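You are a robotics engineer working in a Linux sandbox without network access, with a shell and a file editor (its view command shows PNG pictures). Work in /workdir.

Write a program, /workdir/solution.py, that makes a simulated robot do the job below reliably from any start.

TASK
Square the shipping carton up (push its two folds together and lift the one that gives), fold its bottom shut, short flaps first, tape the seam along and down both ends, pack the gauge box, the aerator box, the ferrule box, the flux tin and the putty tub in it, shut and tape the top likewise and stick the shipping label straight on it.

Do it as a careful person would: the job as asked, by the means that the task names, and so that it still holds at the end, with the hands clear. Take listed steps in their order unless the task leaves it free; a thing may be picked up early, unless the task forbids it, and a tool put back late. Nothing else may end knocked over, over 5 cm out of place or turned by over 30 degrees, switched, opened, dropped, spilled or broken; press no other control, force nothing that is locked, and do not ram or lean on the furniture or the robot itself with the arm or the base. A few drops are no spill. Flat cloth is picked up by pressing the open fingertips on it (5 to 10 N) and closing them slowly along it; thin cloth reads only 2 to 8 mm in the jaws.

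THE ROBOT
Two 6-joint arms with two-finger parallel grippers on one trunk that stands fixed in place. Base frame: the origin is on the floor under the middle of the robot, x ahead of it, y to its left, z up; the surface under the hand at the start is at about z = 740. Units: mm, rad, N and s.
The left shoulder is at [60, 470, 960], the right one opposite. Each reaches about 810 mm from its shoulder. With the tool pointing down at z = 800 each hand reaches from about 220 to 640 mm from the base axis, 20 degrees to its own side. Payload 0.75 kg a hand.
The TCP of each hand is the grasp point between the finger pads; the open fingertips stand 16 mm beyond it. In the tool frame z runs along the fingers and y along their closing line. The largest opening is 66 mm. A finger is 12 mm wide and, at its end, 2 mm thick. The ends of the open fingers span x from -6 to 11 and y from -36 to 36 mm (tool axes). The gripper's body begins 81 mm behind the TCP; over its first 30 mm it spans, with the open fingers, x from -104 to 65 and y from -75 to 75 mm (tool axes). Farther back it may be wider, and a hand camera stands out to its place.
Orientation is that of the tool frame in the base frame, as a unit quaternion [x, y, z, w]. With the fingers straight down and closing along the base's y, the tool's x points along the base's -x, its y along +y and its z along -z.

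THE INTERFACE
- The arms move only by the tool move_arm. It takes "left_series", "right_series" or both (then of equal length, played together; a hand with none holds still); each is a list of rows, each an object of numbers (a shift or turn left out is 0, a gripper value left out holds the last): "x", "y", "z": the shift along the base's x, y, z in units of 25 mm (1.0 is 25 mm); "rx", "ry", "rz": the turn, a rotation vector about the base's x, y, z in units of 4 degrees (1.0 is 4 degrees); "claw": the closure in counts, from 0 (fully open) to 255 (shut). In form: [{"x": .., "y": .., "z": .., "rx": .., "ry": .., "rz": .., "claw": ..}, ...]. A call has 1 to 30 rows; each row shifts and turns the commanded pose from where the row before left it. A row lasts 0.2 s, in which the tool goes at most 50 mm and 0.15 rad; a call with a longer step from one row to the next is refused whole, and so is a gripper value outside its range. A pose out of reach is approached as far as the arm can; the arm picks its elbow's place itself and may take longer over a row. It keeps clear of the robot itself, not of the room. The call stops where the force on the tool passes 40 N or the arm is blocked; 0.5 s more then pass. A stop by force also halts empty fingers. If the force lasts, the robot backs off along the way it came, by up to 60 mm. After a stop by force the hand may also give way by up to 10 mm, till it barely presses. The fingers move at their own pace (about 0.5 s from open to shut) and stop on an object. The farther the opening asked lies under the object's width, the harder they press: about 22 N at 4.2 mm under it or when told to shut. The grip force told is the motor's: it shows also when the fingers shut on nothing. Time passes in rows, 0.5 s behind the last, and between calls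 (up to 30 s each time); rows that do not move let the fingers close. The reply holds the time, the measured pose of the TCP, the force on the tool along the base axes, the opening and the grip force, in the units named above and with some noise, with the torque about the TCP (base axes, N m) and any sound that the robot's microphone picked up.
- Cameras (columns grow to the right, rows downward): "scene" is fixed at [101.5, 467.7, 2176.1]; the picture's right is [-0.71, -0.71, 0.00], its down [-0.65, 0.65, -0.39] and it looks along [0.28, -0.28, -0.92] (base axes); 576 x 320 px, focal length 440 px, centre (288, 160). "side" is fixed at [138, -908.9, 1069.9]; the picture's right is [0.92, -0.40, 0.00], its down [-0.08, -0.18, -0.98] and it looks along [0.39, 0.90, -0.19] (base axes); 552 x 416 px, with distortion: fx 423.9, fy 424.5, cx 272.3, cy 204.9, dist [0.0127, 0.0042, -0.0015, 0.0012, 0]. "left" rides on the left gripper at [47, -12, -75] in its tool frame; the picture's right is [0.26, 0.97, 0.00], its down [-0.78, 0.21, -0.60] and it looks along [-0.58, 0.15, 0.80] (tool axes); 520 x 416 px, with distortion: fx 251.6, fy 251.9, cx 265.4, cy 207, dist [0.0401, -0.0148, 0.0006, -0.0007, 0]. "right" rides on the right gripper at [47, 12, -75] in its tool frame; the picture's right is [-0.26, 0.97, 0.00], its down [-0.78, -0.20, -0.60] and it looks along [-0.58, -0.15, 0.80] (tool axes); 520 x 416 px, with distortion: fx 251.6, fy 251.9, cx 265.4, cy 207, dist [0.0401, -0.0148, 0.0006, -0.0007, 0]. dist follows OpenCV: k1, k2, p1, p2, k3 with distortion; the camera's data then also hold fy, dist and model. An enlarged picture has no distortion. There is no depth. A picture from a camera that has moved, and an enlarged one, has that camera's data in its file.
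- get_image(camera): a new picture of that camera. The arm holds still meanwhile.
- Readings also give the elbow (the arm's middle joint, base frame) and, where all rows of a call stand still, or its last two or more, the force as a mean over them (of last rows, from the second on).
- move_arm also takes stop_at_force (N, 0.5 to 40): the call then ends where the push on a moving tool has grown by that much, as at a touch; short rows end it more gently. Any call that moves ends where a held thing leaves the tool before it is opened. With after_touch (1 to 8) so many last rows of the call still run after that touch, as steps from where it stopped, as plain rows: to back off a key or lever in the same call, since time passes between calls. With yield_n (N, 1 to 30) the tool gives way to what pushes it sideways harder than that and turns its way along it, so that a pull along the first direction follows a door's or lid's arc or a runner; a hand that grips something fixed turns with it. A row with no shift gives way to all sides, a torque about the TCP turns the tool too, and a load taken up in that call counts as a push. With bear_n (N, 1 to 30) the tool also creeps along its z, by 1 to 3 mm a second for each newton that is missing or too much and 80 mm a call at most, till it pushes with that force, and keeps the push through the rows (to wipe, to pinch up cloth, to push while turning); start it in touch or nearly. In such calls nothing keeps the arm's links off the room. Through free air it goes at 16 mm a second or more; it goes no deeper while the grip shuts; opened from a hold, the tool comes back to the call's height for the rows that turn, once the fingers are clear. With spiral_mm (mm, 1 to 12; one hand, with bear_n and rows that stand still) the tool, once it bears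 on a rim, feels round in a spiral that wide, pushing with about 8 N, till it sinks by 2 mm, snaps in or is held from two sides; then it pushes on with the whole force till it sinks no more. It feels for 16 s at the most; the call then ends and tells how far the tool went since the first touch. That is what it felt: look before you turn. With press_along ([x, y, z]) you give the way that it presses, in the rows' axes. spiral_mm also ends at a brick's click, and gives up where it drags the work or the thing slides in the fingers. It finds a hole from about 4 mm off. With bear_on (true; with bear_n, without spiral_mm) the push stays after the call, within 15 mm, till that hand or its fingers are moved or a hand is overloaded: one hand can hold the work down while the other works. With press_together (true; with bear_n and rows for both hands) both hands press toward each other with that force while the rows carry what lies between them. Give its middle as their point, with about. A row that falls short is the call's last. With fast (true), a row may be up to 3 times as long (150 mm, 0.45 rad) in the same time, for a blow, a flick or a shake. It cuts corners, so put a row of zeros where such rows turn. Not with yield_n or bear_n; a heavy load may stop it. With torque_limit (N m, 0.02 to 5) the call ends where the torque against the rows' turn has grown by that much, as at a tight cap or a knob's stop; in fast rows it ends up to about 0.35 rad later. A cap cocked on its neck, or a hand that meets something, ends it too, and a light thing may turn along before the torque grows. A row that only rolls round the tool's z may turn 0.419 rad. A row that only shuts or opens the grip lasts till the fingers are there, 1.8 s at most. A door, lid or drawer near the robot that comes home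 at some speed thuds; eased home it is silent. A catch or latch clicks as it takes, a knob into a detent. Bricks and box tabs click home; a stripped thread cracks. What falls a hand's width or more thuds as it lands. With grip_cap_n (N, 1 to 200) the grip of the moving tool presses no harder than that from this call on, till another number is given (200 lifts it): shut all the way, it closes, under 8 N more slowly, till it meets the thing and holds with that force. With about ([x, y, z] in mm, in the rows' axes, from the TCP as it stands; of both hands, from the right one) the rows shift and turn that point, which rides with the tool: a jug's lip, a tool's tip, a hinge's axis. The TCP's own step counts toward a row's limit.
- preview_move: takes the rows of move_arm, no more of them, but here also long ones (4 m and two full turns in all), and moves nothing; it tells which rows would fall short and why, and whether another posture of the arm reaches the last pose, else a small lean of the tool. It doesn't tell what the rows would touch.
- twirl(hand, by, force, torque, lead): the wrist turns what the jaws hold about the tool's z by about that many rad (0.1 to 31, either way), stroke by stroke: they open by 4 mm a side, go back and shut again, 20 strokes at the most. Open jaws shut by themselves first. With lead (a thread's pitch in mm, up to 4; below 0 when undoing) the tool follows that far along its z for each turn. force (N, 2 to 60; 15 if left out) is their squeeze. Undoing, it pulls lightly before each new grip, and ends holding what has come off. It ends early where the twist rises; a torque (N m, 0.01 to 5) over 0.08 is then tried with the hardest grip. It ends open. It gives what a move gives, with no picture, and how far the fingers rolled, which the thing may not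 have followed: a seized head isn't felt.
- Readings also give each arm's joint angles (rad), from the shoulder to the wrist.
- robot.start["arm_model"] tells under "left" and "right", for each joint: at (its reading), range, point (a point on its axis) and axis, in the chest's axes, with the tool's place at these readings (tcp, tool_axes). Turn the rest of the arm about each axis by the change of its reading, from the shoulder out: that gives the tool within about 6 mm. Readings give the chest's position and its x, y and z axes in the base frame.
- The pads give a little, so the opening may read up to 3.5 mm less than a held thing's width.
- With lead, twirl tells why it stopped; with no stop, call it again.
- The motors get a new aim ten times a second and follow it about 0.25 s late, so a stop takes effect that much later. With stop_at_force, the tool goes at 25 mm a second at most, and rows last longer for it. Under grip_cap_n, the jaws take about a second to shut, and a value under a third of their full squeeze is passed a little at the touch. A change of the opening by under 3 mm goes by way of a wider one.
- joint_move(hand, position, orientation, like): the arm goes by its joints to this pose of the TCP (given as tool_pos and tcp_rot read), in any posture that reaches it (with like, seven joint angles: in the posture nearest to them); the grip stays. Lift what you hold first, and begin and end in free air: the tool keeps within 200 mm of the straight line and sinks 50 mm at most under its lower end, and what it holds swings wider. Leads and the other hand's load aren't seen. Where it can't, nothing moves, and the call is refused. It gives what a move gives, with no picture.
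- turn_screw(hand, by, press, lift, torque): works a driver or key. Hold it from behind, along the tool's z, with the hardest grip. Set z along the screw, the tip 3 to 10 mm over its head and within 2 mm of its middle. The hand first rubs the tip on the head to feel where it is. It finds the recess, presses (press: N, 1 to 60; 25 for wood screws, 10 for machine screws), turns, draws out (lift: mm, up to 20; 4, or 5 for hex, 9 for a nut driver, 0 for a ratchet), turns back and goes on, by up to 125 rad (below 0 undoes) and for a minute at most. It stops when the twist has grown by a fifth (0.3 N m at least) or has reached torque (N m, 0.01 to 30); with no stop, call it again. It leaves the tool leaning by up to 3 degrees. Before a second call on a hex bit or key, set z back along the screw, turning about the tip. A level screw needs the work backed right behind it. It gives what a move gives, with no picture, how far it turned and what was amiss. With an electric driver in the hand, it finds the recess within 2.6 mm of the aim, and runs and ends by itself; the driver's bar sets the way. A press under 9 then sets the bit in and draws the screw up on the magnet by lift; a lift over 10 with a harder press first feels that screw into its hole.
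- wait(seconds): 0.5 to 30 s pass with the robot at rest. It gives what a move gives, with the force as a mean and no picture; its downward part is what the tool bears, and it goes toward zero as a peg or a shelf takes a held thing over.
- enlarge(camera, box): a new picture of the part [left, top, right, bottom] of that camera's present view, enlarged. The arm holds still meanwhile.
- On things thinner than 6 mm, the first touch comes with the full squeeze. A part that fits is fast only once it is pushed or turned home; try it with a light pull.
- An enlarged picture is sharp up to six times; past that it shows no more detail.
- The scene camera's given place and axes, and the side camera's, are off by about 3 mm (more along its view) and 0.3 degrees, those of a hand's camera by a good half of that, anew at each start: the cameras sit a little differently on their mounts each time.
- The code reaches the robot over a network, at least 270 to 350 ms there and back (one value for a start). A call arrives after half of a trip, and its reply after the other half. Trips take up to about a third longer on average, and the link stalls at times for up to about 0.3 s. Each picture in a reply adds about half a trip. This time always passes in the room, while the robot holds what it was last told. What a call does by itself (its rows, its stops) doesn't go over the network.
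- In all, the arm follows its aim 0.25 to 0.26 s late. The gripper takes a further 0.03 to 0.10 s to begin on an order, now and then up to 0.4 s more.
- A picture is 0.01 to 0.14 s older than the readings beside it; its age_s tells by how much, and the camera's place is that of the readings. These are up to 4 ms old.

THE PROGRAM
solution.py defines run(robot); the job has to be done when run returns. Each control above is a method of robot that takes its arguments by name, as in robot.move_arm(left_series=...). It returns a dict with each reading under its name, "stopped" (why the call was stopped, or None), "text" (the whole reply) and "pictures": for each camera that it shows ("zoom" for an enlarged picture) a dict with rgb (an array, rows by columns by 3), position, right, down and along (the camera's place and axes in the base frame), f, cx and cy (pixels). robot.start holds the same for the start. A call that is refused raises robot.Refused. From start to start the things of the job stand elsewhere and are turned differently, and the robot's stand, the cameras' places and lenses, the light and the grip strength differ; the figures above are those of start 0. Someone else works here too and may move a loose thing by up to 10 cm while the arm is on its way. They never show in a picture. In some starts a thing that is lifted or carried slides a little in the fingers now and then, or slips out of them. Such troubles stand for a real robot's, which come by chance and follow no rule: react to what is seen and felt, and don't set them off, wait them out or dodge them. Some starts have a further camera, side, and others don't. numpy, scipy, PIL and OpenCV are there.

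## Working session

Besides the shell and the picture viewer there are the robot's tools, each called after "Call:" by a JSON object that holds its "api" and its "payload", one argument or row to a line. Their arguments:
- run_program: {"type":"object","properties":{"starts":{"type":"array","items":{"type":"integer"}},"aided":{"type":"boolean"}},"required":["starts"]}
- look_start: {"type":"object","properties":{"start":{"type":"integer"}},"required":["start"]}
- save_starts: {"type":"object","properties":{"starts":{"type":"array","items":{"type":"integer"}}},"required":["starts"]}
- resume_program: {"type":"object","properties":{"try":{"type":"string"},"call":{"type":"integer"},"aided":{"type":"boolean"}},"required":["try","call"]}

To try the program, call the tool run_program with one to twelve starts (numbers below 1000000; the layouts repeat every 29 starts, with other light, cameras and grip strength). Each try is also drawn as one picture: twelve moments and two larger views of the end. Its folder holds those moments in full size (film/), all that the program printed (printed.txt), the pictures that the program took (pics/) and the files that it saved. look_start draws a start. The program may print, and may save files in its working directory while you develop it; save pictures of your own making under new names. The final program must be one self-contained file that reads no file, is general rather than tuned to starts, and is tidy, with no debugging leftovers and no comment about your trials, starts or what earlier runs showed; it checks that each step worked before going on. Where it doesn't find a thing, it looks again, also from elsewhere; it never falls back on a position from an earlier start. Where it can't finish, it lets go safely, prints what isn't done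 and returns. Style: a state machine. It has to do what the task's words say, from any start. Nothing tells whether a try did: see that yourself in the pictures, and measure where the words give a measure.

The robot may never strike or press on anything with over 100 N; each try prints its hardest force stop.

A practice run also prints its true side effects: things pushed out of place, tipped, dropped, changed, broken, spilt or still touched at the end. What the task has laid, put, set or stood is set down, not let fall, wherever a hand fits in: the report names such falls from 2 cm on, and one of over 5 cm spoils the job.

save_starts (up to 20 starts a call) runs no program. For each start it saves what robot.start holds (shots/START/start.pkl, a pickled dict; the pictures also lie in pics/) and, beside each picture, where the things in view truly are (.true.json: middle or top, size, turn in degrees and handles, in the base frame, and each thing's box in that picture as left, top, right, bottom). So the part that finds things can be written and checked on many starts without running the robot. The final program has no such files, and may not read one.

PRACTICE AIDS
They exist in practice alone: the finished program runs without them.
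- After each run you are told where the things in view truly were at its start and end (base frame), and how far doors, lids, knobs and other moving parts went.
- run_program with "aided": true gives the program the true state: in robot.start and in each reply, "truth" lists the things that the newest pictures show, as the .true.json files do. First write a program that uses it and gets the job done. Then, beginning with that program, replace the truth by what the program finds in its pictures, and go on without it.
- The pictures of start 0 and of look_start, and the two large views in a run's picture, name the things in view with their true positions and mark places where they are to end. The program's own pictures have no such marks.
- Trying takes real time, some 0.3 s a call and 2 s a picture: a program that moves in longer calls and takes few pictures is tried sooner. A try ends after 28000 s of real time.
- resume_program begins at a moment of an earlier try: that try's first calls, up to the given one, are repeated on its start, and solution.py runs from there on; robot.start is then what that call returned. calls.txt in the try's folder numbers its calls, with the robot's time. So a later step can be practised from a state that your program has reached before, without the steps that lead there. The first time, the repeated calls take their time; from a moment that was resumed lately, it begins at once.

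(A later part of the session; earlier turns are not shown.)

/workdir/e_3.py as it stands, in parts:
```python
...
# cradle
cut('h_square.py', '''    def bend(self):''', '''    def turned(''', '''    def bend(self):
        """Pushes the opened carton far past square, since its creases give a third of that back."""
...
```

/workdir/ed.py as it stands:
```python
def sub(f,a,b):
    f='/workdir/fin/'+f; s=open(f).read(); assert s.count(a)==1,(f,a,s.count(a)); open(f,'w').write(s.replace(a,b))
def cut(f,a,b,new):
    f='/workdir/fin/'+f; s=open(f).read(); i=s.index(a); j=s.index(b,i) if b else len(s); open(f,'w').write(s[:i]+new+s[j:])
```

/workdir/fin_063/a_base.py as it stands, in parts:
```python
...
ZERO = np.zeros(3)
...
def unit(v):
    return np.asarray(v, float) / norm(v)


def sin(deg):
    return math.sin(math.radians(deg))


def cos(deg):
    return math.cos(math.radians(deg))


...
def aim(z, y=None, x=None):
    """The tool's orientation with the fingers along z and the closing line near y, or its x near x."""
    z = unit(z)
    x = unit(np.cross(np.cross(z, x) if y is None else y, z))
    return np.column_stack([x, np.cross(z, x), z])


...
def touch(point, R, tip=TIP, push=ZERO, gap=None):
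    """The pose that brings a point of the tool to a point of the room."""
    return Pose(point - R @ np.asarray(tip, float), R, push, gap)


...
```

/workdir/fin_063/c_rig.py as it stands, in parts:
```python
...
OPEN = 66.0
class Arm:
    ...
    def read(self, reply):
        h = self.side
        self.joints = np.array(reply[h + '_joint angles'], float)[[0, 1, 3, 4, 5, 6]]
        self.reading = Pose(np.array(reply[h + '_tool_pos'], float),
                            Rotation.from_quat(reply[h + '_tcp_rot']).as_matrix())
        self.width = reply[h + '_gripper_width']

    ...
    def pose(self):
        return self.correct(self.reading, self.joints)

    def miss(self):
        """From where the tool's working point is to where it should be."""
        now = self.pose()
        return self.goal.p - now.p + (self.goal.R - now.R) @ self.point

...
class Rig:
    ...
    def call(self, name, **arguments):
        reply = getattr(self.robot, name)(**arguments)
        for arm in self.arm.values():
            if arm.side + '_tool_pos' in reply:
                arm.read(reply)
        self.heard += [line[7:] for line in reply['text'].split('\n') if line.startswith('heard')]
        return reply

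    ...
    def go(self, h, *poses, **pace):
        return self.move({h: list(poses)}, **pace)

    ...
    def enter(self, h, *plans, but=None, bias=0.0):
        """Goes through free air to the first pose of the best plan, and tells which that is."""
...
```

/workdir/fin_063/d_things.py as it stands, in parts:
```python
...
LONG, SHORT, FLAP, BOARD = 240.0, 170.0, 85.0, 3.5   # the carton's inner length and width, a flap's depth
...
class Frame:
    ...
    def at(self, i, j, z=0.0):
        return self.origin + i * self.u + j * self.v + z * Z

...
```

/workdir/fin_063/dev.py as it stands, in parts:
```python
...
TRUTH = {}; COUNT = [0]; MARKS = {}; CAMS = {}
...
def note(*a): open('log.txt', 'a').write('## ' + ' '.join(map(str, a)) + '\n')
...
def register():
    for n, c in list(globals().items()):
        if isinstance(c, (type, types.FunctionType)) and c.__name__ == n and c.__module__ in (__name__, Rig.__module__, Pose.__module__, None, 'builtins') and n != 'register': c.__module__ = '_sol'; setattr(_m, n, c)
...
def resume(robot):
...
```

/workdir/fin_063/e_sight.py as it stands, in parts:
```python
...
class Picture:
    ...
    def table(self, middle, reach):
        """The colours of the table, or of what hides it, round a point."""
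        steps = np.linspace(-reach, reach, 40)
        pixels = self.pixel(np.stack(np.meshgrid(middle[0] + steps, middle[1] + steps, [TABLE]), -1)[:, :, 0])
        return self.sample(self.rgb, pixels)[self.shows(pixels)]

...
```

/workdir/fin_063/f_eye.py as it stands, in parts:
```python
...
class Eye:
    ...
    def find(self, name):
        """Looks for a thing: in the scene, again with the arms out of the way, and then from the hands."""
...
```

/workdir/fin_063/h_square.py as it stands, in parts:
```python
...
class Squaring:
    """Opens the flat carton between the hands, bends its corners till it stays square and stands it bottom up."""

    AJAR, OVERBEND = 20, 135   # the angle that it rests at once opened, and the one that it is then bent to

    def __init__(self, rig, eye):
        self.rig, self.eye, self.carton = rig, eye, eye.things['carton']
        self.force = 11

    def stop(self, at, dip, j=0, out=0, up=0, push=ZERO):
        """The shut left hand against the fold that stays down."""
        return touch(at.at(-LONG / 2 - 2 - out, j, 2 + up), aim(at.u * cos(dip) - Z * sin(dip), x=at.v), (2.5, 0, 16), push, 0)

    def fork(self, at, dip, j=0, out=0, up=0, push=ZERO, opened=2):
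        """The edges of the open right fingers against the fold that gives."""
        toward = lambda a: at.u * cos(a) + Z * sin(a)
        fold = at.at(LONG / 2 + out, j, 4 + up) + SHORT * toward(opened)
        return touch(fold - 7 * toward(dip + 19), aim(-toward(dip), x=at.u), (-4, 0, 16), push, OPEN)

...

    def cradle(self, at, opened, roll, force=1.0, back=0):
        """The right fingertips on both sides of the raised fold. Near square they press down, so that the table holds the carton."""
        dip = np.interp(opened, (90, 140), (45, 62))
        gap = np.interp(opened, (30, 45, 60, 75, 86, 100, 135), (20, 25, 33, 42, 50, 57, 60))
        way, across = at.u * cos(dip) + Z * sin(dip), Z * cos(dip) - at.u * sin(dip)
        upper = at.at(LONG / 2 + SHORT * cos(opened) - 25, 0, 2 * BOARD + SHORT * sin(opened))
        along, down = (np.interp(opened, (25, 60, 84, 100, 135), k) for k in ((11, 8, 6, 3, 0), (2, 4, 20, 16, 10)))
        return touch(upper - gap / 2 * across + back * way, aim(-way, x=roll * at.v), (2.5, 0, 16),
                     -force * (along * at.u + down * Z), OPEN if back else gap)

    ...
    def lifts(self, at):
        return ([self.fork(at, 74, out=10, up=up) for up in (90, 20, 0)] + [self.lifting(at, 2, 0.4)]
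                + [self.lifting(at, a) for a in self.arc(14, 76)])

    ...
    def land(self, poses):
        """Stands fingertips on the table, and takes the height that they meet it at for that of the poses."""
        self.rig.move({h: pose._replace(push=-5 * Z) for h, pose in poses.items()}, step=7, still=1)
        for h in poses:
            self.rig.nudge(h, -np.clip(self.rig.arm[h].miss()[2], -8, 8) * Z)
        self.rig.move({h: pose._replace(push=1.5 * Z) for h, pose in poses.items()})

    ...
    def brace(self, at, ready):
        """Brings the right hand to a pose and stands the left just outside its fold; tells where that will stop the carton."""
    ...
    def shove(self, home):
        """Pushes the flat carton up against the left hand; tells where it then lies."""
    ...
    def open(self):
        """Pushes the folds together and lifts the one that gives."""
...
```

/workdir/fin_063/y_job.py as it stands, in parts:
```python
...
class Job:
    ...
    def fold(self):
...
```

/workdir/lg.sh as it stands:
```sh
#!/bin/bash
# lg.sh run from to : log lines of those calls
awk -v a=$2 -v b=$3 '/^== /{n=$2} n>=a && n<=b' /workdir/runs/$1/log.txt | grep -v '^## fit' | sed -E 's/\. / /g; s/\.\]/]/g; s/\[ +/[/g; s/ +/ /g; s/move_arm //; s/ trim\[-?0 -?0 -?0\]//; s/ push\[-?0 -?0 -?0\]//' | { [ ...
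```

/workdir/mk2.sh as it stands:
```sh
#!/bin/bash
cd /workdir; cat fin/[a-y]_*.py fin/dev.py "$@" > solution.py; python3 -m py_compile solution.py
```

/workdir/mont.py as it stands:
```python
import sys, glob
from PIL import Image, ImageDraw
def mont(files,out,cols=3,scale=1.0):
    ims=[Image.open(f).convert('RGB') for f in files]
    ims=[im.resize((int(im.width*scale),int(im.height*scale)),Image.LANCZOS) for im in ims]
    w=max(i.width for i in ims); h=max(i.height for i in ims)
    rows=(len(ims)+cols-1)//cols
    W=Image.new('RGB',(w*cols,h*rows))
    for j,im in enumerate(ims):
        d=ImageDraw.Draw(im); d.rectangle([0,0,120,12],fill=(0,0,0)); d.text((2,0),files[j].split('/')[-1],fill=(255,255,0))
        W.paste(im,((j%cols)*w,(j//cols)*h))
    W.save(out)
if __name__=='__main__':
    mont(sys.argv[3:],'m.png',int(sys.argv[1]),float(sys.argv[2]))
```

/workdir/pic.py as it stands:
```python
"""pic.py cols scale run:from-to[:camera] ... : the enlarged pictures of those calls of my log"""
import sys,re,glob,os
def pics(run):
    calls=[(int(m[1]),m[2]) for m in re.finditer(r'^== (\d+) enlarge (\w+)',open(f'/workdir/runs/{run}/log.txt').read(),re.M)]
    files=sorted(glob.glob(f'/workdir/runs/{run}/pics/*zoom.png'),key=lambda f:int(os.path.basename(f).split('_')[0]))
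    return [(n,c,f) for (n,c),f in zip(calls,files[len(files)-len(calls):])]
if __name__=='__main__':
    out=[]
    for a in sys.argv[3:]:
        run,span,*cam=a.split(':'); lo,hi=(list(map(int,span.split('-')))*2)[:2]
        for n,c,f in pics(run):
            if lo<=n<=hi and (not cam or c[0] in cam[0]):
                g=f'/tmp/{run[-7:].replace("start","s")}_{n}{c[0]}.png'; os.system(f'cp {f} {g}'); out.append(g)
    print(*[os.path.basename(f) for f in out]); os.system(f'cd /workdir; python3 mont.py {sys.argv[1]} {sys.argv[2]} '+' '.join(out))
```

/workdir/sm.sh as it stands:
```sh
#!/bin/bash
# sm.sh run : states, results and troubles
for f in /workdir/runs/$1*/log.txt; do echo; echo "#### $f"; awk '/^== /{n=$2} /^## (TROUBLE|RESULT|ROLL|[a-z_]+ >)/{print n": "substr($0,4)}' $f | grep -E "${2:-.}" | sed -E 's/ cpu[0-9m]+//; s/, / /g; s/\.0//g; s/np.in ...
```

```bash
cd /workdir; ./sm.sh 063_start76 . 150 | head -30; n=$(grep -m1 -o 'MARK square@[0-9]*' runs/063_start76/log.txt | cut -d@ -f2); ./lg.sh 063_start76 $n $((n+42)) | cut -c1-300
```

```text
#### /workdir/runs/063_start76/log.txt
14: survey > calibrate 05:26 [465 13 -96 2] lw=2 [[465 8 742] -96 0]
73: calibrate > clear 05:29 [465 13 -96 3] lw=2 [[465 8 742] -96 0]
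110: clear > slide 05:31 [465 13 -96 3] lw=2 [[465 8 742] -96 0]
124: slide > slide 05:31 [480 -10 -90 3] lw=2 [[482 -13 742] -91 0]
128: slide > square 05:31 [483 -7 -91 3] lw=2 [[482 -13 742] -91 0]
147: square > square 05:32 [483 9 -91 20] lw=2 [[484 0 742] -92 0]
163: square > square 05:34 [485 20 -92 20] lw=2 [[486 13 742] -93 0]
179: square > square 05:34 [487 33 -93 20] lw=2 [[491 23 742] -94 0]
195: square > square 05:35 [492 43 -94 20] lw=2 [[493 35 742] -95 0]
211: square > square 05:36 [494 55 -95 20] lw=2 [[495 45 742] -95 0]
227: square > square 05:37 [496 65 -95 20] lw=2 [[499 57 742] -95 0]
229: square > clear 05:37 [499 63 -96 6] lw=2 [[499 57 742] -95 0]
241: clear > slide 05:37 [499 63 -96 6] lw=2 [[499 57 742] -95 0]
253: slide > slide 05:37 [480 -10 -90 6] lw=2 [[483 -14 742] -90 0]
257: slide > square 05:38 [484 -8 -90 6] lw=2 [[483 -14 742] -90 0]
275: square > square 05:39 [484 7 -90 20] lw=2 [[485 -3 742] -91 0]
291: square > square 05:39 [485 17 -91 20] lw=2 [[485 8 742] -91 0]
307: square > square 05:40 [486 27 -91 20] lw=2 [[486 19 742] -91 0]

129 wait t274.9 |## MARK square@129
130 enlarge scene |## spot carton True [482.9 -6.9 -90.9 3.5] true [482.0, -13.0, 742.0] -91.0 lw=2 
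131 16 r t279.9 | r p[483 -308 833] miss[0 1 -0] r0 F[-9 -1 1] w66.1
132 15 l t283.8 | l p[596 293 1025] miss[1 2 0] r0 F[-7 4 2] w0.0
133 joint_move t285.6 | l p[540 155 1044] miss[56 140 -19] r40 F[-6 2 -0] w0.0
134 10 l t288.5 | l p[480 124 831] miss[1 0 -2] r0 F[-8 4 2] w0.0
135 enlarge scene
136 4 lr t290.9 | l p[480 123 759] miss[2 2 -2] r0 F[-7 2 4] w0.0 | r p[478 -312 762] miss[-0 1 -0] r0 F[1 1 3] w66.1
137 2 l t292.1 | l p[483 125 757] miss[-0 0 -0] r0 trim[2 1 -1] F[-8 4 3] w0.0
138 7 l t294.4 | l p[480 128 738] miss[3 -3 4] r1 trim[2 1 -1] F[-7 10 20] push[-0 -5 -14] w0.0
139 5 r t296.2 | r p[476 -313 744] miss[2 2 -2] r0 F[-11 -3 18] push[0 0 -5] w64.9
140 1 r t297.3 | r p[476 -313 744] miss[2 2 -2] r0 trim[0 0 2] F[-6 -2 4] push[0 0 2] w65.8
141 8 r t299.8 | r p[478 -286 744] miss[0 -4 -2] r0 trim[0 0 2] F[-7 -6 3] push[0 5 -0] w66.3
142 3 r t301.2 | r p[479 -286 744] miss[-1 -0 -2] r0 trim[0 0 2] F[-6 -9 4] push[0 5 -0] w66.3
143 17 r t305.5 | r p[476 -279 771] miss[3 -0 -0] r1 trim[0 0 2] F[4 -10 -5] push[0 11 -1] w66.3
144 25 r t310.6 | r p[504 -247 884] miss[-23 90 17] r4 trim[0 0 2] F[7 3 -0] push[0 5 -3] w66.3 | !! stopped in row 21 (right hand): the arm was blocked; the commanded pose is now the measured one
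145 wait t321.5
146 18 lr t326.0 | l p[485 130 739] miss[-2 -6 3] r1 trim[2 1 -1] F[1 3 1] push[-0 -0 -4] w0.0 | r p[480 -276 802] miss[-1 6 -4] r1 F[2 -2 2] w66.3
147 6 rl t328.1 | l p[479 124 829] miss[4 1 3] r1 trim[2 1 -1] F[0 0 -4] w0.0 | r p[477 -301 892] miss[1 0 -4] r1 F[-0 1 -5] w66.3 |## square > square cpu1m168 05:32 [483, 9, -91, 20] lw=2 [[484.0, 0.0, 742.0], -92.0, 0]
148 wait t329.4 |## MARK square@148
149 enlarge scene |## spot carton True [484.1 6.3 -91.9 5.9] true [484.0, 0.0, 742.0] -92.0 lw=2 
150 4 r t331.8 | r p[479 -294 837] miss[1 -0 -4] r1 F[-8 -2 1] w66.3
151 1 l t332.8 | l p[483 136 828] miss[2 1 1] r0 F[10 -5 -4] w0.0
152 enlarge scene
153 4 lr t335.3 | l p[483 136 758] miss[3 2 -1] r0 F[-8 3 4] w0.0 | r p[472 -295 765] miss[1 -3 -3] r1 F[1 1 2] w66.3
154 2 lr t336.6 | l p[487 137 759] miss[-1 2 -2] r1 trim[2 1 -1] F[-9 3 2] w0.0 | r p[473 -297 762] miss[0 -1 -1] r1 trim[1 -2 -2] F[2 0 2] w66.3
155 7 l t338.9 | l p[484 140 738] miss[2 -2 4] r1 trim[2 1 -1] F[-5 11 16] push[-0 -5 -14] w0.0
156 5 r t340.8 | r p[471 -300 744] miss[3 2 -2] r0 trim[1 -2 -2] F[-4 -1 13] push[0 0 -5] w65.0
157 1 r t341.8 | r p[471 -300 744] miss[3 2 -2] r0 trim[1 -2 -0] F[-2 -1 2] push[0 0 2] w65.3
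158 8 r t344.3 | r p[474 -274 745] miss[1 -3 -4] r1 trim[1 -2 -0] F[-6 -7 3] push[0 5 -0] w65.7
159 17 r t348.5 | r p[472 -266 773] miss[2 -1 -3] r2 trim[1 -2 -0] F[3 -13 -4] push[0 13 -1] w65.7
160 25 r t353.7 | r p[503 -231 889] miss[-24 86 11] r4 trim[1 -2 -0] F[6 2 0] push[0 5 -3] w65.7 | !! stopped in row 22 (right hand): the arm was blocked; the commanded pose is now the measured one
161 wait t364.6
162 18 lr t369.1 | l p[488 144 739] miss[-2 -6 3] r0 trim[2 1 -1] F[3 2 -2] push[-0 -0 -4] w0.0 | r p[477 -263 801] miss[-2 4 -2] r1 F[2 -1 3] w65.7
163 6 rl t371.2 | l p[483 137 830] miss[3 1 2] r0 trim[2 1 -1] F[-2 -0 -4] w0.0 | r p[475 -288 891] miss[-1 -1 -2] r0 F[0 1 -5] w65.7 |## square > square cpu1m168 05:34 [485, 20, -92, 20] lw=2 [[486.0, 13.0, 742.0], -93.0, 0]
164 wait t372.5 |## MARK square@164
165 enlarge scene |## spot carton True [486.2 19.1 -93 6.1] true [486.0, 13.0, 742.0] -93.0 lw=2 
166 4 r t374.9 | r p[476 -280 837] miss[0 -1 -5] r1 F[-7 -4 0] w65.7
167 1 l t376.0 | l p[487 148 832] miss[2 1 -3] r0 F[10 -4 -3] w0.0
168 enlarge scene
169 4 lr t378.3 | l p[486 149 759] miss[5 2 -2] r0 F[-6 3 3] w0.0 | r p[469 -283 766] miss[1 -2 -4] r1 F[1 0 4] w65.7
170 2 lr t379.6 | l p[491 149 759] miss[-0 2 -2] r1 trim[4 1 -1] F[-8 3 3] w0.0 | r p[468 -283 762] miss[2 -2 0] r0 trim[1 -1 -2] F[-1 0 2] w65.7
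171 7 l t381.9 | l p[487 151 738] miss[4 -1 4] r1 trim[4 1 -1] F[-9 11 19] push[-0 -5 -14] w0.0
```

```bash
cd /workdir; for r in 062_start44 062_start48 061_start30 061_start10 063_start83; do n=$(grep -m1 -o 'MARK square@[0-9]*' runs/$r/log.txt | cut -d@ -f2); echo "#### $r"; ./lg.sh $r $((n+6)) $((n+18)) | cut -c1-200 | grep -E 'push|square'; done; cat exp/tr.py; ls exp | tr '\n' ' '
```

```text
#### 062_start44
134 9 l t284.3 | l p[474 153 742] miss[2 -3 -0] r1 F[-15 18 30] push[0 -7 -18] w0.0
135 10 r t287.2 | r p[489 -275 745] miss[-9 10 -4] r2 trim[-0 -1 -1] F[-6 -9 8] push[-0 2 -0] w65.8
136 14 r t290.9 | r p[480 -261 769] miss[-0 -1 1] r1 trim[-0 -1 -1] F[6 -11 -5] push[-0 11 -1] w65.9
137 26 r t297.0 | r p[480 -134 907] miss[-1 -5 -6] r1 trim[-0 -1 -1] F[-6 -9 5] push[-0 5 -3] w65.9
139 16 rl t311.9 | l p[481 152 742] miss[-5 -2 -0] r0 F[-1 2 7] push[0 -0 -4] w0.0 | r p[480 -255 798] miss[-0 2 1] r0 trim[-0 -1 -1] F[1 1 2] w65.9
140 6 rl t314.0 | l p[476 153 829] miss[0 -2 3] r1 F[1 0 -5] w0.0 | r p[480 -284 886] miss[-0 1 2] r0 trim[-0 -1 -1] F[1 0 -5] w65.9 |## square > square cpu1m171 04:38 [479, 26, -90, 20] lw=26 [[489.0
141 wait t315.4 |## MARK square@141
#### 062_start48
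147 9 l t306.3 | l p[475 92 741] miss[2 -2 1] r1 trim[1 -1 0] F[-13 19 29] push[-0 -7 -18] w0.2
148 10 r t309.1 | r p[480 -342 745] miss[-5 16 -4] r2 trim[-1 2 0] F[-9 -14 14] push[0 2 -0] w65.7
149 14 r t312.8 | r p[476 -322 771] miss[-1 -1 -0] r1 trim[-1 2 0] F[5 -14 -5] push[0 11 -1] w65.7
150 26 r t318.9 | r p[478 -192 908] miss[-1 -7 -7] r2 trim[-1 2 0] F[-5 -7 8] push[0 5 -3] w65.9
152 16 rl t333.8 | l p[482 93 741] miss[-6 -3 1] r1 trim[1 -1 0] F[0 4 8] push[-0 -0 -4] w0.2 | r p[474 -312 797] miss[1 -1 2] r1 trim[-1 2 0] F[2 0 2] w66.0
153 6 rl t335.9 | l p[474 92 827] miss[2 -1 5] r1 trim[1 -1 0] F[-1 1 -5] w0.2 | r p[475 -343 887] miss[0 -1 2] r0 trim[-1 2 0] F[-1 -0 -5] w66.0 |## square > square cpu1m167 04:37 [478, -34, -91, 20]
154 wait t337.2 |## MARK square@154
#### 061_start30
164 6 l t326.6 | l p[474 81 741] miss[1 1 1] r0 F[-6 5 4] push[-0 -2 -2] w0.0
165 4 l t328.2 | l p[472 77 741] miss[2 4 1] r0 F[-4 11 23] push[-0 -8 -18] w0.0
166 9 r t330.9 | r p[481 -336 745] miss[-6 5 -4] r1 trim[4 -1 6] F[-4 -6 2] push[0 2 -0] w66.2
167 14 r t334.6 | r p[481 -330 775] miss[-6 3 -5] r1 trim[4 -1 6] F[5 -14 -4] push[0 11 -1] w66.2
168 25 r t340.5 | r p[480 -199 910] miss[-4 -6 -9] r1 trim[4 -1 6] F[-6 -7 4] push[0 5 -3] w66.0
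170 16 rl t355.4 | l p[474 80 741] miss[-0 2 1] r0 F[5 -4 3] push[-0 -0 -4] w0.0 | r p[480 -322 803] miss[-5 3 -4] r0 trim[4 -1 6] F[2 -0 4] w66.0
171 6 rl t357.4 | l p[472 94 828] miss[2 -2 4] r1 F[0 -1 -4] w0.0 | r p[478 -351 891] miss[-3 2 -2] r0 trim[4 -1 6] F[-0 1 -4] w66.0 |## square > square cpu1m177 03:07 [476, -39, -90, 20] lw=21 [[477.
172 wait t358.8 |## MARK square@172
#### 061_start10
177 6 l t372.5 | l p[476 144 740] miss[-2 -1 2] r0 trim[1 1 -1] F[-7 6 5] push[0 -2 -2] w0.1
178 4 l t374.2 | l p[476 143 740] miss[-2 -0 2] r0 trim[1 1 -1] F[-2 10 21] push[0 -8 -18] w0.1
179 9 r t376.9 | r p[487 -278 746] miss[-6 8 -5] r1 trim[1 -1 0] F[-9 -9 11] push[-0 2 -0] w65.9
180 14 r t380.6 | r p[481 -269 769] miss[-1 3 1] r1 trim[1 -1 0] F[2 -14 -6] push[-0 11 -1] w65.9
181 25 r t386.6 | r p[482 -140 910] miss[-2 -3 -9] r2 trim[1 -1 0] F[-6 -10 8] push[-0 5 -3] w65.6
183 16 rl t401.5 | l p[476 142 740] miss[-1 2 2] r0 trim[1 1 -1] F[-3 -0 6] push[0 -0 -4] w0.1 | r p[482 -262 798] miss[-1 4 1] r0 trim[1 -1 0] F[1 -0 4] w66.2
184 6 rl t403.7 | l p[473 157 829] miss[1 -3 3] r1 trim[1 1 -1] F[2 -3 -5] w0.1 | r p[482 -290 885] miss[-2 2 4] r0 trim[1 -1 0] F[-1 0 -4] w66.2 |## square > square cpu0m180 03:06 [478, 22, -89, 20] 
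185 wait t405.1 |## MARK square@185
#### 063_start83
144 7 l t291.4 | l p[472 155 739] miss[2 -2 3] r1 F[-10 13 23] push[0 -5 -14] w0.0
145 5 r t293.2 | r p[483 -283 743] miss[3 1 -1] r1 F[-9 -2 16] push[0 0 -5] w64.5
146 1 r t294.2 | r p[482 -283 744] miss[3 1 -2] r1 trim[0 0 1] F[-1 0 1] push[0 0 2] w65.3
147 8 r t296.7 | r p[483 -257 743] miss[2 -4 -2] r0 trim[0 0 1] F[-8 -9 4] push[-0 5 -0] w66.2
148 17 r t300.9 | r p[483 -254 769] miss[2 3 2] r1 trim[0 0 1] F[8 -12 -6] push[-0 11 -1] w66.2
149 25 r t305.9 | r p[510 -221 885] miss[-27 93 16] r5 trim[0 0 1] F[6 2 0] push[-0 5 -3] w66.2 | !! stopped in row 21 (right hand): the arm was blocked; the commanded pose is now the measured one
151 18 lr t321.2 | l p[476 159 740] miss[-2 -6 2] r1 F[2 1 -0] push[0 -0 -4] w0.0 | r p[486 -246 801] miss[-1 3 -2] r1 F[1 0 3] w66.2
152 6 rl t323.2 | l p[472 153 829] miss[2 1 3] r0 F[0 1 -6] w0.0 | r p[485 -271 889] miss[0 -2 -1] r1 F[-1 1 -5] w66.2 |## square > square cpu1m164 05:32 [479, 37, -89, 20] lw=2 [[488.0, 22.0, 742.0],
153 wait t324.6 |## MARK square@153
TRACE['fold'] = (410, -95, 920), 260, 'push'
box2.py e1.py e10.py e11.py e12.py e13.py e14.py e15.py e16.py e17.py e18.py e19.py e2.py e20.py e21.py e22.py e23.py e24.py e25.py e3.py e4.py e5.py e6.py e7.py e8.py e9.py f1.py flip.py full.py gun.py o1.py pack.py sq.py sq2.py top.py tr.py 
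```

```bash
cd /workdir; cat exp/o1.py; grep '^## ' runs/053_start6/log.txt | grep -v '^## fit' | cut -c1-200 | head -70
```

```text
register()
def th(rig, tag):
    rig.call('get_image', camera='scene'); a = rig.arm[RIGHT]; r = rig.call('wait', seconds=.5); t = TRUTH['shipping carton left wall']['now']
    OUT.append(f"{tag}:{t:.1f} m{a.miss()[1]:.0f},{a.miss()[2]:.0f} F{r['right_contact_force'][1]:.0f}"); return t
def run(robot):
    job, state = resume(robot); HAS_SIDE[0] = True
    s, rig = job.squaring, job.rig; at = s.carton.frame()
    def fork(dip, out=0, up=0, push=ZERO, deep=6):
        toward = lambda a: at.u * cos(a) + Z * sin(a)
        return touch(at.at(LONG / 2 + SHORT + out, 0, 9.5 + up) - deep * toward(dip + 19), aim(-toward(dip), x=at.u), (-4, 0, 16), push, OPEN)
    try:
        rig.enter(LEFT, [s.stop(at, 50, out=10, up=90), s.stop(at, 50)])
        rig.enter(RIGHT, [fork(60, 15, 90), fork(60), fork(88), fork(88, -170, 170)])
        rig.move({LEFT: s.stop(at, 50, out=10, up=15), RIGHT: fork(60, 15, 20)}, step=20); rig.settle(*SIDES)
        rig.go(LEFT, s.stop(at, 50, out=10, push=-2 * Z), s.stop(at, 50, out=-1, push=2 * at.u - 2 * Z), step=6)
        rig.go(LEFT, s.stop(at, 50, out=-1, push=8 * at.u - 18 * Z), step=10, still=1); th(rig, 'rest')
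        peek(rig, at.at(-120, 0, 5), 60)
        for dip in (45, 88, 70):
            rig.go(RIGHT, fork(dip, 15, 20), step=10); rig.settle(RIGHT)
            rig.go(RIGHT, fork(dip, 10, -2), fork(dip, 0, -2, -1 * at.u), step=5, still=1); th(rig, f'\ndip{dip} touch')
            rig.go(RIGHT, fork(dip, 0, 25, -1 * at.u), step=5, still=1); th(rig, 'lift'); peek(rig, at.at(200, 0, 25), 150)
            for F in (3, 6, 9, 12, 15):
                rig.go(RIGHT, fork(dip, 0, 25, -F * at.u), step=5, still=1)
                if th(rig, F) > 6.5: break
            peek(rig, at.at(200, 0, 25), 150)
            rig.go(RIGHT, fork(dip, 0, 25, -2 * at.u), fork(dip, 0, 0, -1 * at.u), fork(dip, 15, 0), step=8); th(rig, 'back')
    finally: note('; '.join(OUT))
## resumed 047_start6 square@98 0.9
## lw=2 [[425.0, 85.0, 742.0], -90.0, 0]
## lw=2 [[425.0, 85.0, 742.0], -90.0, 0]
## lw=8 [[425.0, 85.0, 742.0], -90.0, 0]
## lw=2 [[425.0, 85.0, 742.0], -90.0, 0]
## lw=2 [[425.0, 85.0, 742.0], -90.0, 0]
## lw=2 [[425.0, 85.0, 742.0], -90.0, 0]
## lw=10 [[425.0, 85.0, 742.0], -90.0, 0]
## rest:2.0 m-1,-1 F-0; 
```

```bash
cd /workdir; grep -A4 '^## rest:' runs/053_start6/log.txt | cut -c1-400; python3 pic.py 4 0.55 053_start6:0-999:s
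```

```text
## rest:2.0 m-1,-1 F-0; 
dip45 touch:2.0 m8,-8 F-11; lift:2.0 m8,2 F-4; 3:2.0 m8,2 F-6; 6:2.0 m7,2 F-9; 9:7.9 m5,0 F-12; back:2.0 m-4,-6 F3; 
dip88 touch:2.0 m9,-0 F-11; lift:2.0 m8,3 F-4; 3:2.0 m8,2 F-9; 6:2.0 m8,2 F-11; 9:2.0 m7,1 F-14; 12:2.0 m6,1 F-16; 15:2.0 m4,0 F-19; back:2.0 m-0,2 F4; 
dip70 touch:2.0 m7,-4 F-11; lift:2.0 m4,-0 F-3; 3:2.0 m4,-1 F-6; 6:2.0 m4,-1 F-8; 9:10.1 m3,-2 F-12; back:2.0 m-4,-3 F4
_s6_111s.png _s6_120s.png _s6_130s.png _s6_141s.png _s6_157s.png _s6_169s.png _s6_179s.png
```

View /workdir/m.png

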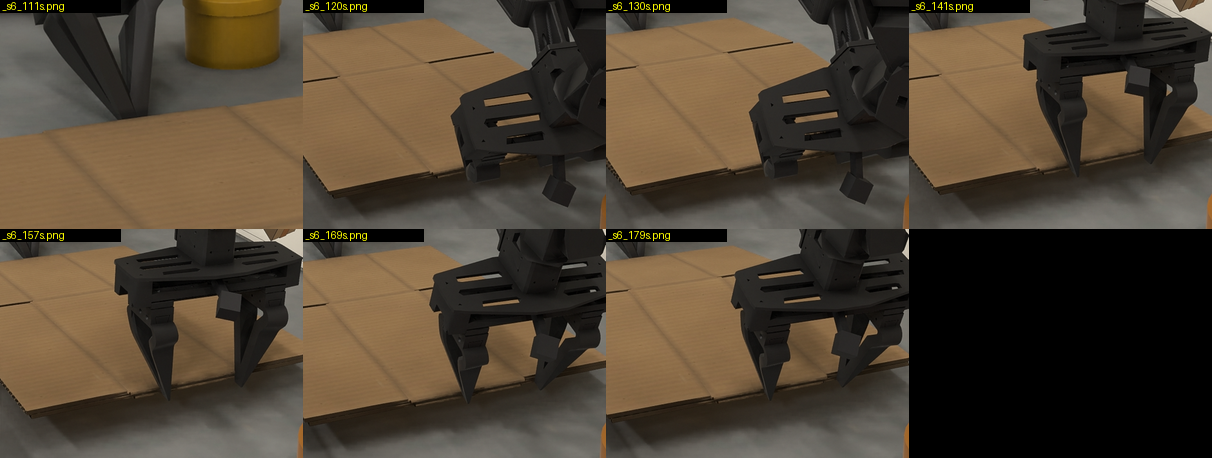

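```bash
cd /workdir; cat > exp/o2.py <<'EOF'
register()
OUT=[]
def th(rig, tag):
    rig.call('enlarge', camera='scene', box=[100,60,476,260]); a = rig.arm[RIGHT]; t = TRUTH['shipping carton left wall']['now']
    p=a.pose(); p=p.p+p.R@a.point
    OUT.append(f"{tag}:{t:.1f} ({p[1]:.0f},{p[2]:.0f})"); return t
def trials(job):
    s, rig = job.squaring, job.rig; at = job.eye.find('carton')
    plan = s.lifts(at); rig.enter(RIGHT, plan); home = s.brace(at, plan[1])
    s.land({RIGHT: plan[2]}); home = s.shove(home)
    for dip, f0, up, deep in VARIANTS:
        F=lambda f, up, dip=dip: s.fork(home, dip, up=up, push=-f*home.u)
        rig.go(RIGHT, s.fork(home, 74, push=-4*home.u - .5*Z), step=5, still=1)
        th(rig, f'\ndip{dip} f{f0} up{up} deep{deep}')
        if deep: rig.go(RIGHT, s.fork(home, 74, out=3), s.fork(home, dip, out=3, up=deep), F(f0, deep), step=4, turn=4, still=1)
        rig.go(RIGHT, F(f0, deep), F(f0, up), step=4, turn=4, still=1); th(rig, 'lift')
        for f in (8, 11, 14, 18, 22):
            if not rig.go(RIGHT, F(f, up), step=5, still=2, must=False) or th(rig, f) > 5 or rig.arm[RIGHT].miss() @ at.u > 14: break
        if rig.arm[RIGHT].miss() @ at.u > 14: rig.go(RIGHT, F(0, up+10), s.fork(home, 74, out=12, up=up), step=10)
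        else: rig.go(RIGHT, F(2, up), F(1, 4), step=6)
        rig.go(RIGHT, s.fork(home, 74, out=8, up=3), s.fork(home, 74, out=8), step=6)
VARIANTS=[(58,5,28,0),(58,2,28,0),(58,2,28,3),(45,2,28,0),(45,5,28,0),(68,2,28,0),(58,5,12,0),(58,2,12,0),(58,3,50,0),(58,5,28,4)]
def run(robot):
    job, state = resume(robot); HAS_SIDE[0] = 'side' in job.eye.lens
    try: trials(job)
    finally: note('OUT', '; '.join(OUT))
EOF
./mk2.sh exp/o2.py; echo "063_start76 129" > resume.txt
```

```text
(no output)
```

Call:
{"api": "resume_program", "payload": {
  "try": "063_start76",
  "call": 129,
  "aided": true
}}

```text
start 76: the program ran to its end; ended at 467 s after 135 calls; force stops 0; side effects: sold carton is still touched; picture: runs/064_start76/film.png
truly, at the start (base frame, mm): shipping carton middle [465.0, 8.0, 742.0], turned -96.0 degrees; gauge box middle [347.0, 232.0, 758.0], turned -14.0 degrees; shipping carton inside top [420.0, 13.0, 828.0], turned -96.0 degrees; aerator box middle [398.0, 384.0, 755.0], turned -115.0 degrees; ferrule box middle [450.0, 286.0, 754.0], turned 101.0 degrees; flux tin middle [625.0, 279.0, 752.0], turned -6.0 degrees; putty tub middle [608.0, 358.0, 759.0], turned -124.0 degrees; shipping label middle [695.0, -375.0, 815.0], turned -90.0 degrees; shipping carton back bottom flap middle [353.0, -151.0, 752.0], turned to 0.0 degrees (shut 90.0, open 0.0); shipping carton front bottom flap middle [371.0, 18.0, 742.0], turned to 0.0 degrees (shut 90.0, open 0.0); shipping carton left bottom flap middle [379.0, 53.0, 749.0], turned to 0.0 degrees (shut 90.0, open 0.0); shipping carton right bottom flap middle [353.0, -186.0, 745.0], turned to -0.0 degrees (shut 90.0, open 0.0); shipping carton back wall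 middle [446.0, -161.0, 752.0], turned to 178.0 degrees (shut 90.0, open 0.0); shipping carton left wall middle [468.0, 43.0, 749.0], turned to 2.0 degrees (shut 90.0, open 0.0); shipping carton right wall middle [442.0, -196.0, 745.0], turned to 2.0 degrees (shut 90.0, open 0.0); shipping carton back top flap middle [539.0, -171.0, 752.0], turned to 0.0 degrees (shut 90.0, open 0.0)
truly, at the end (base frame, mm): shipping carton middle [484.0, 4.0, 743.0], turned -91.0 degrees; gauge box middle [342.0, 297.0, 758.0], turned -90.0 degrees; shipping carton inside top [440.0, 4.0, 830.0], turned -91.0 degrees; aerator box middle [398.0, 384.0, 755.0], turned -115.0 degrees; ferrule box middle [450.0, 286.0, 754.0], turned 101.0 degrees; flux tin middle [479.0, 378.0, 752.0], turned 84.0 degrees; putty tub middle [608.0, 358.0, 759.0], turned -124.0 degrees; shipping label middle [695.0, -375.0, 815.0], turned -90.0 degrees; shipping carton left wall middle [485.0, 39.0, 751.0], turned to 2.0 degrees (shut 90.0, open 0.0); shipping carton right wall middle [480.0, -201.0, 743.0], turned to 2.0 degrees (shut 90.0, open 0.0); shipping carton left bottom flap middle [395.0, 41.0, 751.0], turned to -0.0 degrees (shut 90.0, open 0.0); shipping carton left top flap middle [575.0, 37.0, 751.0], turned to -0.3 degrees (shut 90.0, open 0.0); shipping carton right bottom flap middle [390.0, -199.0, 744.0], turned to 0.2 degrees (shut 90.0, open 0.0); shipping carton right top flap middle [570.0, -203.0, 744.0], turned to 0.2 degrees (shut 90.0, open 0.0); shipping carton back wall middle [481.0, -166.0, 751.0], turned to 178.0 degrees (shut 90.0, open 0.0); shipping carton front bottom flap middle [391.0, 6.0, 744.0], turned to 0.4 degrees (shut 90.0, open 0.0)
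truly, parts that move: shipping carton back bottom flap turns from 90 (shut) to 0 (open) degrees: 0 at the start, 0 to 0.2 on the way, 0.2 at the end; shipping carton front bottom flap turns from 90 (shut) to 0 (open) degrees: 0 at the start, 0 to 0.4 on the way, 0.4 at the end; shipping carton left bottom flap turns from 90 (shut) to 0 (open) degrees: 0 at the start, 0 to 0 on the way, -0 at the end; shipping carton right bottom flap turns from 90 (shut) to 0 (open) degrees: -0 at the start, -0 to 0.2 on the way, 0.2 at the end; shipping carton back wall turns from 90 (shut) to 0 (open) degrees: 178 at the start, 169.4 to 178 on the way, 178 at the end; shipping carton left wall turns from 90 (shut) to 0 (open) degrees: 2 at the start, 2 to 10.6 on the way, 2 at the end; shipping carton right wall turns from 90 (shut) to 0 (open) degrees: 2 at the start, 2 to 10.6 on the way, 2 at the end; shipping carton back top flap turns from 90 (shut) to 0 (open) degrees: 0 at the start, 0 to 0.1 on the way, 0.1 at the end
```

```bash
cd /workdir; grep -A14 '^## OUT' runs/064*/log.txt | cut -c1-300
```

```text
## OUT 
dip58 f5 up28 deep0:2.0 (-286,744); lift:2.0 (-284,769); 8:2.0 (-284,770); 11:2.0 (-282,771); 14:2.0 (-280,771); 18:2.0 (-276,773); 22:2.0 (-275,774); 
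dip58 f2 up28 deep0:2.0 (-283,744); lift:2.0 (-286,768); 8:2.0 (-284,770); 11:2.0 (-282,771); 14:2.0 (-280,772); 18:2.0 (-277,773); 22:2.0 (-275,774); 
dip58 f2 up28 deep3:2.0 (-284,744); lift:2.0 (-287,768); 8:2.0 (-285,769); 11:2.0 (-281,770); 14:10.0 (-276,773); 
dip45 f2 up28 deep0:2.0 (-285,746); lift:2.0 (-281,771); 8:2.0 (-264,773); 
dip45 f5 up28 deep0:2.0 (-285,745); lift:2.0 (-283,771); 8:2.0 (-283,771); 11:2.9 (-283,771); 14:10.6 (-281,772); 
dip68 f2 up28 deep0:2.0 (-284,745); lift:2.0 (-285,771); 8:2.0 (-268,772); 
dip58 f5 up12 deep0:2.0 (-285,744); lift:2.0 (-284,753); 8:2.0 (-284,754); 11:3.6 (-284,755); 14:4.2 (-283,755); 18:4.4 (-283,755); 22:4.6 (-282,756); 
dip58 f2 up12 deep0:2.0 (-284,746); lift:2.0 (-284,754); 8:2.0 (-283,755); 11:4.0 (-283,755); 14:4.1 (-282,755); 18:4.5 (-282,756); 22:4.8 (-280,757); 
dip58 f3 up50 deep0:2.0 (-282,747); lift:2.0 (-280,793); 8:2.0 (-265,796); 
dip58 f5 up28 deep4:2.0 (-282,745); lift:2.0 (-272,770); 8:2.0 (-263,773)
```

```bash
cd /workdir; python3 - <<'EOF'
s=open('exp/o2.py').read()
a=s.index("    for dip, f0"); b=s.index("def run")
s=s[:a]+'''    for dip, f0, up, f1 in VARIANTS:
        F=lambda f, up, dip=dip: s.fork(home, dip, up=up, push=-f*home.u)
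        rig.go(RIGHT, s.fork(home, 74, push=-4*home.u - .5*Z), step=5, still=1)
        OUT.append(f'\\ndip{dip} f{f0} up{up} f{f1}')
        rig.go(RIGHT, F(f0, 0), F(f0+1, up), F(f1, up), step=4, turn=4, still=2, must=False); th(rig, 'low')
        rig.go(RIGHT, F(f1, 28), step=4, still=1, must=False); th(rig, 'high')
        if rig.arm[RIGHT].miss() @ at.u > 14: rig.go(RIGHT, F(0, 38), s.fork(home, 74, out=12, up=28), step=10)
        else: rig.go(RIGHT, F(2, 28), F(1, 4), step=8)
        rig.go(RIGHT, s.fork(home, 74, out=8, up=3), s.fork(home, 74, out=8), step=6)
VARIANTS=[(58,5,9,14),(58,5,9,11),(58,5,5,14),(58,5,14,14),(58,5,19,14),(58,5,9,18),(50,5,9,12),(66,5,9,14),(58,7,9,14),(58,5,2,14)]
'''+s[b:]
open('exp/o2.py','w').write(s)
EOF
./mk2.sh exp/o2.py
```

```text
(no output)
```

Call:
{"api": "resume_program", "payload": {
  "try": "063_start76",
  "call": 129,
  "aided": true
}}

```text
start 76: the program ran to its end; ended at 416 s after 83 calls; force stops 0; side effects: sold carton is still touched; picture: runs/065_start76/film.png
truly, at the start (base frame, mm): shipping carton middle [465.0, 8.0, 742.0], turned -96.0 degrees; gauge box middle [347.0, 232.0, 758.0], turned -14.0 degrees; shipping carton inside top [420.0, 13.0, 828.0], turned -96.0 degrees; aerator box middle [398.0, 384.0, 755.0], turned -115.0 degrees; ferrule box middle [450.0, 286.0, 754.0], turned 101.0 degrees; flux tin middle [625.0, 279.0, 752.0], turned -6.0 degrees; putty tub middle [608.0, 358.0, 759.0], turned -124.0 degrees; shipping label middle [695.0, -375.0, 815.0], turned -90.0 degrees; shipping carton back bottom flap middle [353.0, -151.0, 752.0], turned to 0.0 degrees (shut 90.0, open 0.0); shipping carton front bottom flap middle [371.0, 18.0, 742.0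], turned to 0.0 degrees (shut 90.0, open 0.0); shipping carton left bottom flap middle [379.0, 53.0, 749.0], turned to 0.0 degrees (shut 90.0, open 0.0); shipping carton right bottom flap middle [353.0, -186.0, 745.0], turned to -0.0 degrees (shut 90.0, open 0.0); shipping carton back wall middle [446.0, -161.0, 752.0], turned to 178.0 degrees (shut 90.0, open 0.0); shipping carton left wall middle [468.0, 43.0, 749.0], turned to 2.0 degrees (shut 90.0, open 0.0); shipping carton right wall middle [442.0, -196.0, 745.0], turned to 2.0 degrees (shut 90.0, open 0.0); shipping carton back top flap middle [539.0, -171.0, 752.0], turned to 0.0 degrees (shut 90.0, open 0.0)
truly, at the end (base frame, mm): gauge box middle [342.0, 297.0, 758.0], turned -90.0 degrees; shipping carton inside top [427.0, 4.0, 828.0], turned -92.0 degrees; aerator box middle [398.0, 384.0, 755.0], turned -115.0 degrees; ferrule box middle [450.0, 286.0, 754.0], turned 101.0 degrees; flux tin middle [479.0, 378.0, 752.0], turned 84.0 degrees; putty tub middle [608.0, 358.0, 759.0], turned -124.0 degrees; shipping label middle [695.0, -375.0, 815.0], turned -90.0 degrees; shipping carton left wall middle [473.0, 38.0, 749.0], turned to 2.0 degrees (shut 90.0, open 0.0); shipping carton right wall middle [466.0, -202.0, 745.0], turned to 2.0 degrees (shut 90.0, open 0.0); shipping carton left top flap middle [563.0, 35.0, 749.0], turned to -0.5 degrees (shut 90.0, open 0.0); shipping carton right top flap middle [556.0, -205.0, 745.0], turned to 0.0 degrees (shut 90.0, open 0.0); shipping carton back wall middle [467.0, -167.0, 752.0], turned to 178.0 degrees (shut 90.0, open 0.0); shipping carton left bottom flap middle [383.0, 41.0, 749.0], turned to 0.0 degrees (shut 90.0, open 0.0); shipping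 carton right bottom flap middle [376.0, -199.0, 745.0], turned to -0.0 degrees (shut 90.0, open 0.0); shipping carton front top flap middle [565.0, 0.0, 742.0], turned to 0.9 degrees (shut 90.0, open 0.0); shipping carton back top flap middle [561.0, -170.0, 752.0], turned to 0.0 degrees (shut 90.0, open 0.0)
truly, parts that move: shipping carton back bottom flap turns from 90 (shut) to 0 (open) degrees: 0 at the start, 0 to 0 on the way, 0 at the end; shipping carton front bottom flap turns from 90 (shut) to 0 (open) degrees: 0 at the start, 0 to 0 on the way, 0 at the end; shipping carton left bottom flap turns from 90 (shut) to 0 (open) degrees: 0 at the start, 0 to 0 on the way, 0 at the end; shipping carton right bottom flap turns from 90 (shut) to 0 (open) degrees: -0 at the start, -0 to -0 on the way, -0 at the end; shipping carton back wall turns from 90 (shut) to 0 (open) degrees: 178 at the start, 178 to 178 on the way, 178 at the end; shipping carton left wall turns from 90 (shut) to 0 (open) degrees: 2 at the start, 2 to 2 on the way, 2 at the end; shipping carton right wall turns from 90 (shut) to 0 (open) degrees: 2 at the start, 2 to 2 on the way, 2 at the end; shipping carton back top flap turns from 90 (shut) to 0 (open) degrees: 0 at the start, 0 to 0 on the way, 0 at the end
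```

```bash
cd /workdir; grep -A14 '^## OUT' runs/065*/log.txt | cut -c1-300; grep -c '!!' runs/065*/log.txt; ./lg.sh 065_start76 140 160 | cut -c1-150
```

```text
## OUT 
dip58 f5 up9 f14; low:2.0 (-279,751); high:2.0 (-277,772); 
dip58 f5 up9 f11; low:2.0 (-281,752); high:2.0 (-280,772); 
dip58 f5 up5 f14; low:2.0 (-279,749); high:2.0 (-278,772); 
dip58 f5 up14 f14; low:2.0 (-279,757); high:2.0 (-277,772); 
dip58 f5 up19 f14; low:2.0 (-279,763); high:2.0 (-277,773); 
dip58 f5 up9 f18; low:2.0 (-274,755); high:2.0 (-272,775); 
dip50 f5 up9 f12; low:2.0 (-281,753); high:2.0 (-279,772); 
dip66 f5 up9 f14; low:2.0 (-278,753); high:2.0 (-276,773); 
dip58 f7 up9 f14; low:2.0 (-279,754); high:2.0 (-277,773); 
dip58 f5 up2 f14; low:2.0 (-277,747); high:2.0 (-275,773)
0

140 1 r t291.5 | r p[476 -313 744] miss[2 2 -2] r0 trim[0 0 2] F[-4 0 3] push[0 0 2] w65.6
141 8 r t294.1 | r p[477 -285 744] miss[1 -6 -2] r0 trim[0 0 2] F[-8 -7 4] push[0 5 -0] w66.1
142 4 r t295.7 | r p[477 -285 744] miss[1 -0 -2] r0 trim[0 0 2] F[-10 -10 5] push[0 5 -0] w66.1
143 2 r t297.0 | r p[477 -285 744] miss[1 -0 -2] r0 trim[0 0 2] F[-9 -9 4] push[0 4 -0] w66.1
144 12 r t300.3 | r p[477 -279 751] miss[1 -3 -1] r1 trim[0 0 2] F[8 -11 -5] push[0 14 -0] w66.1
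145 enlarge scene
146 6 r t302.9 | r p[478 -277 772] miss[1 -6 -3] r2 trim[0 0 2] F[7 -11 -5] push[0 14 -0] w66.1
147 enlarge scene
148 7 r t305.7 | r p[475 -283 746] miss[3 0 -1] r0 trim[0 0 2] F[-7 -1 5] push[0 1 -0] w65.6
149 4 r t307.4 | r p[480 -292 744] miss[-3 -1 -2] r1 trim[0 0 2] F[-1 -1 -1] w66.2
150 4 r t309.0 | r p[480 -284 744] miss[-2 -1 -3] r0 trim[0 0 2] F[-6 -8 3] push[0 4 -0] w66.2
151 11 r t312.1 | r p[478 -281 752] miss[1 -2 -2] r1 trim[0 0 2] F[7 -9 -5] push[0 11 -0] w66.2
152 enlarge scene
153 6 r t314.7 | r p[478 -280 772] miss[0 -3 -3] r1 trim[0 0 2] F[7 -8 -6] push[0 11 -0] w66.2
154 enlarge scene
155 6 r t317.3 | r p[476 -284 746] miss[2 1 -1] r0 trim[0 0 2] F[-7 -2 7] push[0 1 -0] w65.9
156 4 r t319.0 | r p[479 -292 744] miss[-1 -1 -2] r0 trim[0 0 2] F[-2 -1 4] w66.0
157 4 r t320.6 | r p[480 -285 745] miss[-2 0 -3] r1 trim[0 0 2] F[-8 -8 2] push[0 4 -0] w66.0
158 11 r t323.7 | r p[477 -279 749] miss[1 -3 -3] r2 trim[0 0 2] F[5 -12 -5] push[0 14 -0] w66.0
159 enlarge scene
160 7 r t326.5 | r p[478 -278 772] miss[1 -5 -3] r2 trim[0 0 2] F[5 -11 -4] push[0 14 -0] w66.0
```

```bash
cd /workdir; cat > /tmp/e4.py <<'EOF'
from ed import *
f='h_square.py'
cut(f,"    def fork(self","    def cradle(self",'''    def fork(self, at, dip, j=0, out=0, up=0, push=ZERO, opened=0):
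        """The upper corners of the open right fingertips at the fold that gives; at a flat one, the tips stand on the table."""
        corner = at.at(LONG / 2 + SHORT * cos(opened) + out, j, up + max(12 * cos(dip), BOARD + SHORT * sin(opened)))
        return touch(corner, aim(-at.u * cos(dip) - Z * sin(dip), x=at.u), (-6, 0, 16), push, OPEN)

    def lifting(self, at, opened, force=1.0, **more):
        """The fork on the fold's arc: slanted at first, then steep, so that it pushes toward the other fold."""
        diagonal = unit(at.u * (LONG + SHORT * cos(opened)) + Z * SHORT * sin(opened))
        return self.fork(at, np.interp(opened, (10, 50), (self.SLANT, 72)), opened=opened,
                         push=-force * np.interp(opened, (14, 50), (self.force, 6)) * diagonal, **more)

''')
sub(f,"    AJAR, OVERBEND = 20, 135   # the angle that it rests at once opened, and the one that it is then bent to\n",
"""    AJAR, OVERBEND = 20, 135   # the angle that it rests at once opened, and the one that it is then bent to
    SLANT = 48                 # of fingers on the table whose corners are level with the crease of the flat carton's fold
""")
EOF
python3 /tmp/e4.py; python3 - <<'EOF'
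s=open('exp/o2.py').read()
a=s.index("    for dip, f0"); b=s.index("def run")
s=s[:a]+'''    for dip, f0, out in VARIANTS:
        F=lambda f, up, dip=dip: s.fork(home, dip, up=up, push=-f*home.u)
        rig.go(RIGHT, s.fork(home, 74, push=-4*home.u - .5*Z), step=5, still=1)
        OUT.append(f'\\ndip{dip} f{f0} out{out}')
        rig.go(RIGHT, s.fork(home, 74, out=out+1), s.fork(home, dip, out=out, push=-2*Z), step=6, turn=5, still=1)
        rig.go(RIGHT, F(f0, 0), step=4, still=1, must=False)
        rig.go(RIGHT, F(f0, 8), step=1.6, must=False)
        rig.go(RIGHT, F(f0, 25), step=4, must=False)
        for f in (9, 12, 15, 19):
            if not rig.go(RIGHT, F(f, 25), step=5, still=2, must=False) or th(rig, f) > 5 or rig.arm[RIGHT].miss() @ at.u > 16: break
        if rig.arm[RIGHT].miss() @ at.u > 16: rig.go(RIGHT, F(0, 38), s.fork(home, 74, out=12, up=28), step=10)
        else: rig.go(RIGHT, F(2, 25), F(1, 4), step=8)
        rig.go(RIGHT, s.fork(home, 74, out=8, up=3), s.fork(home, 74, out=8), step=6)
VARIANTS=[(48,6,3),(43,6,3),(54,6,3),(60,6,3),(48,6,6),(48,8,3),(39,6,3),(48,4,3)]
'''+s[b:]
open('exp/o2.py','w').write(s)
EOF
./mk2.sh exp/o2.py
```

```text
(no output)
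```

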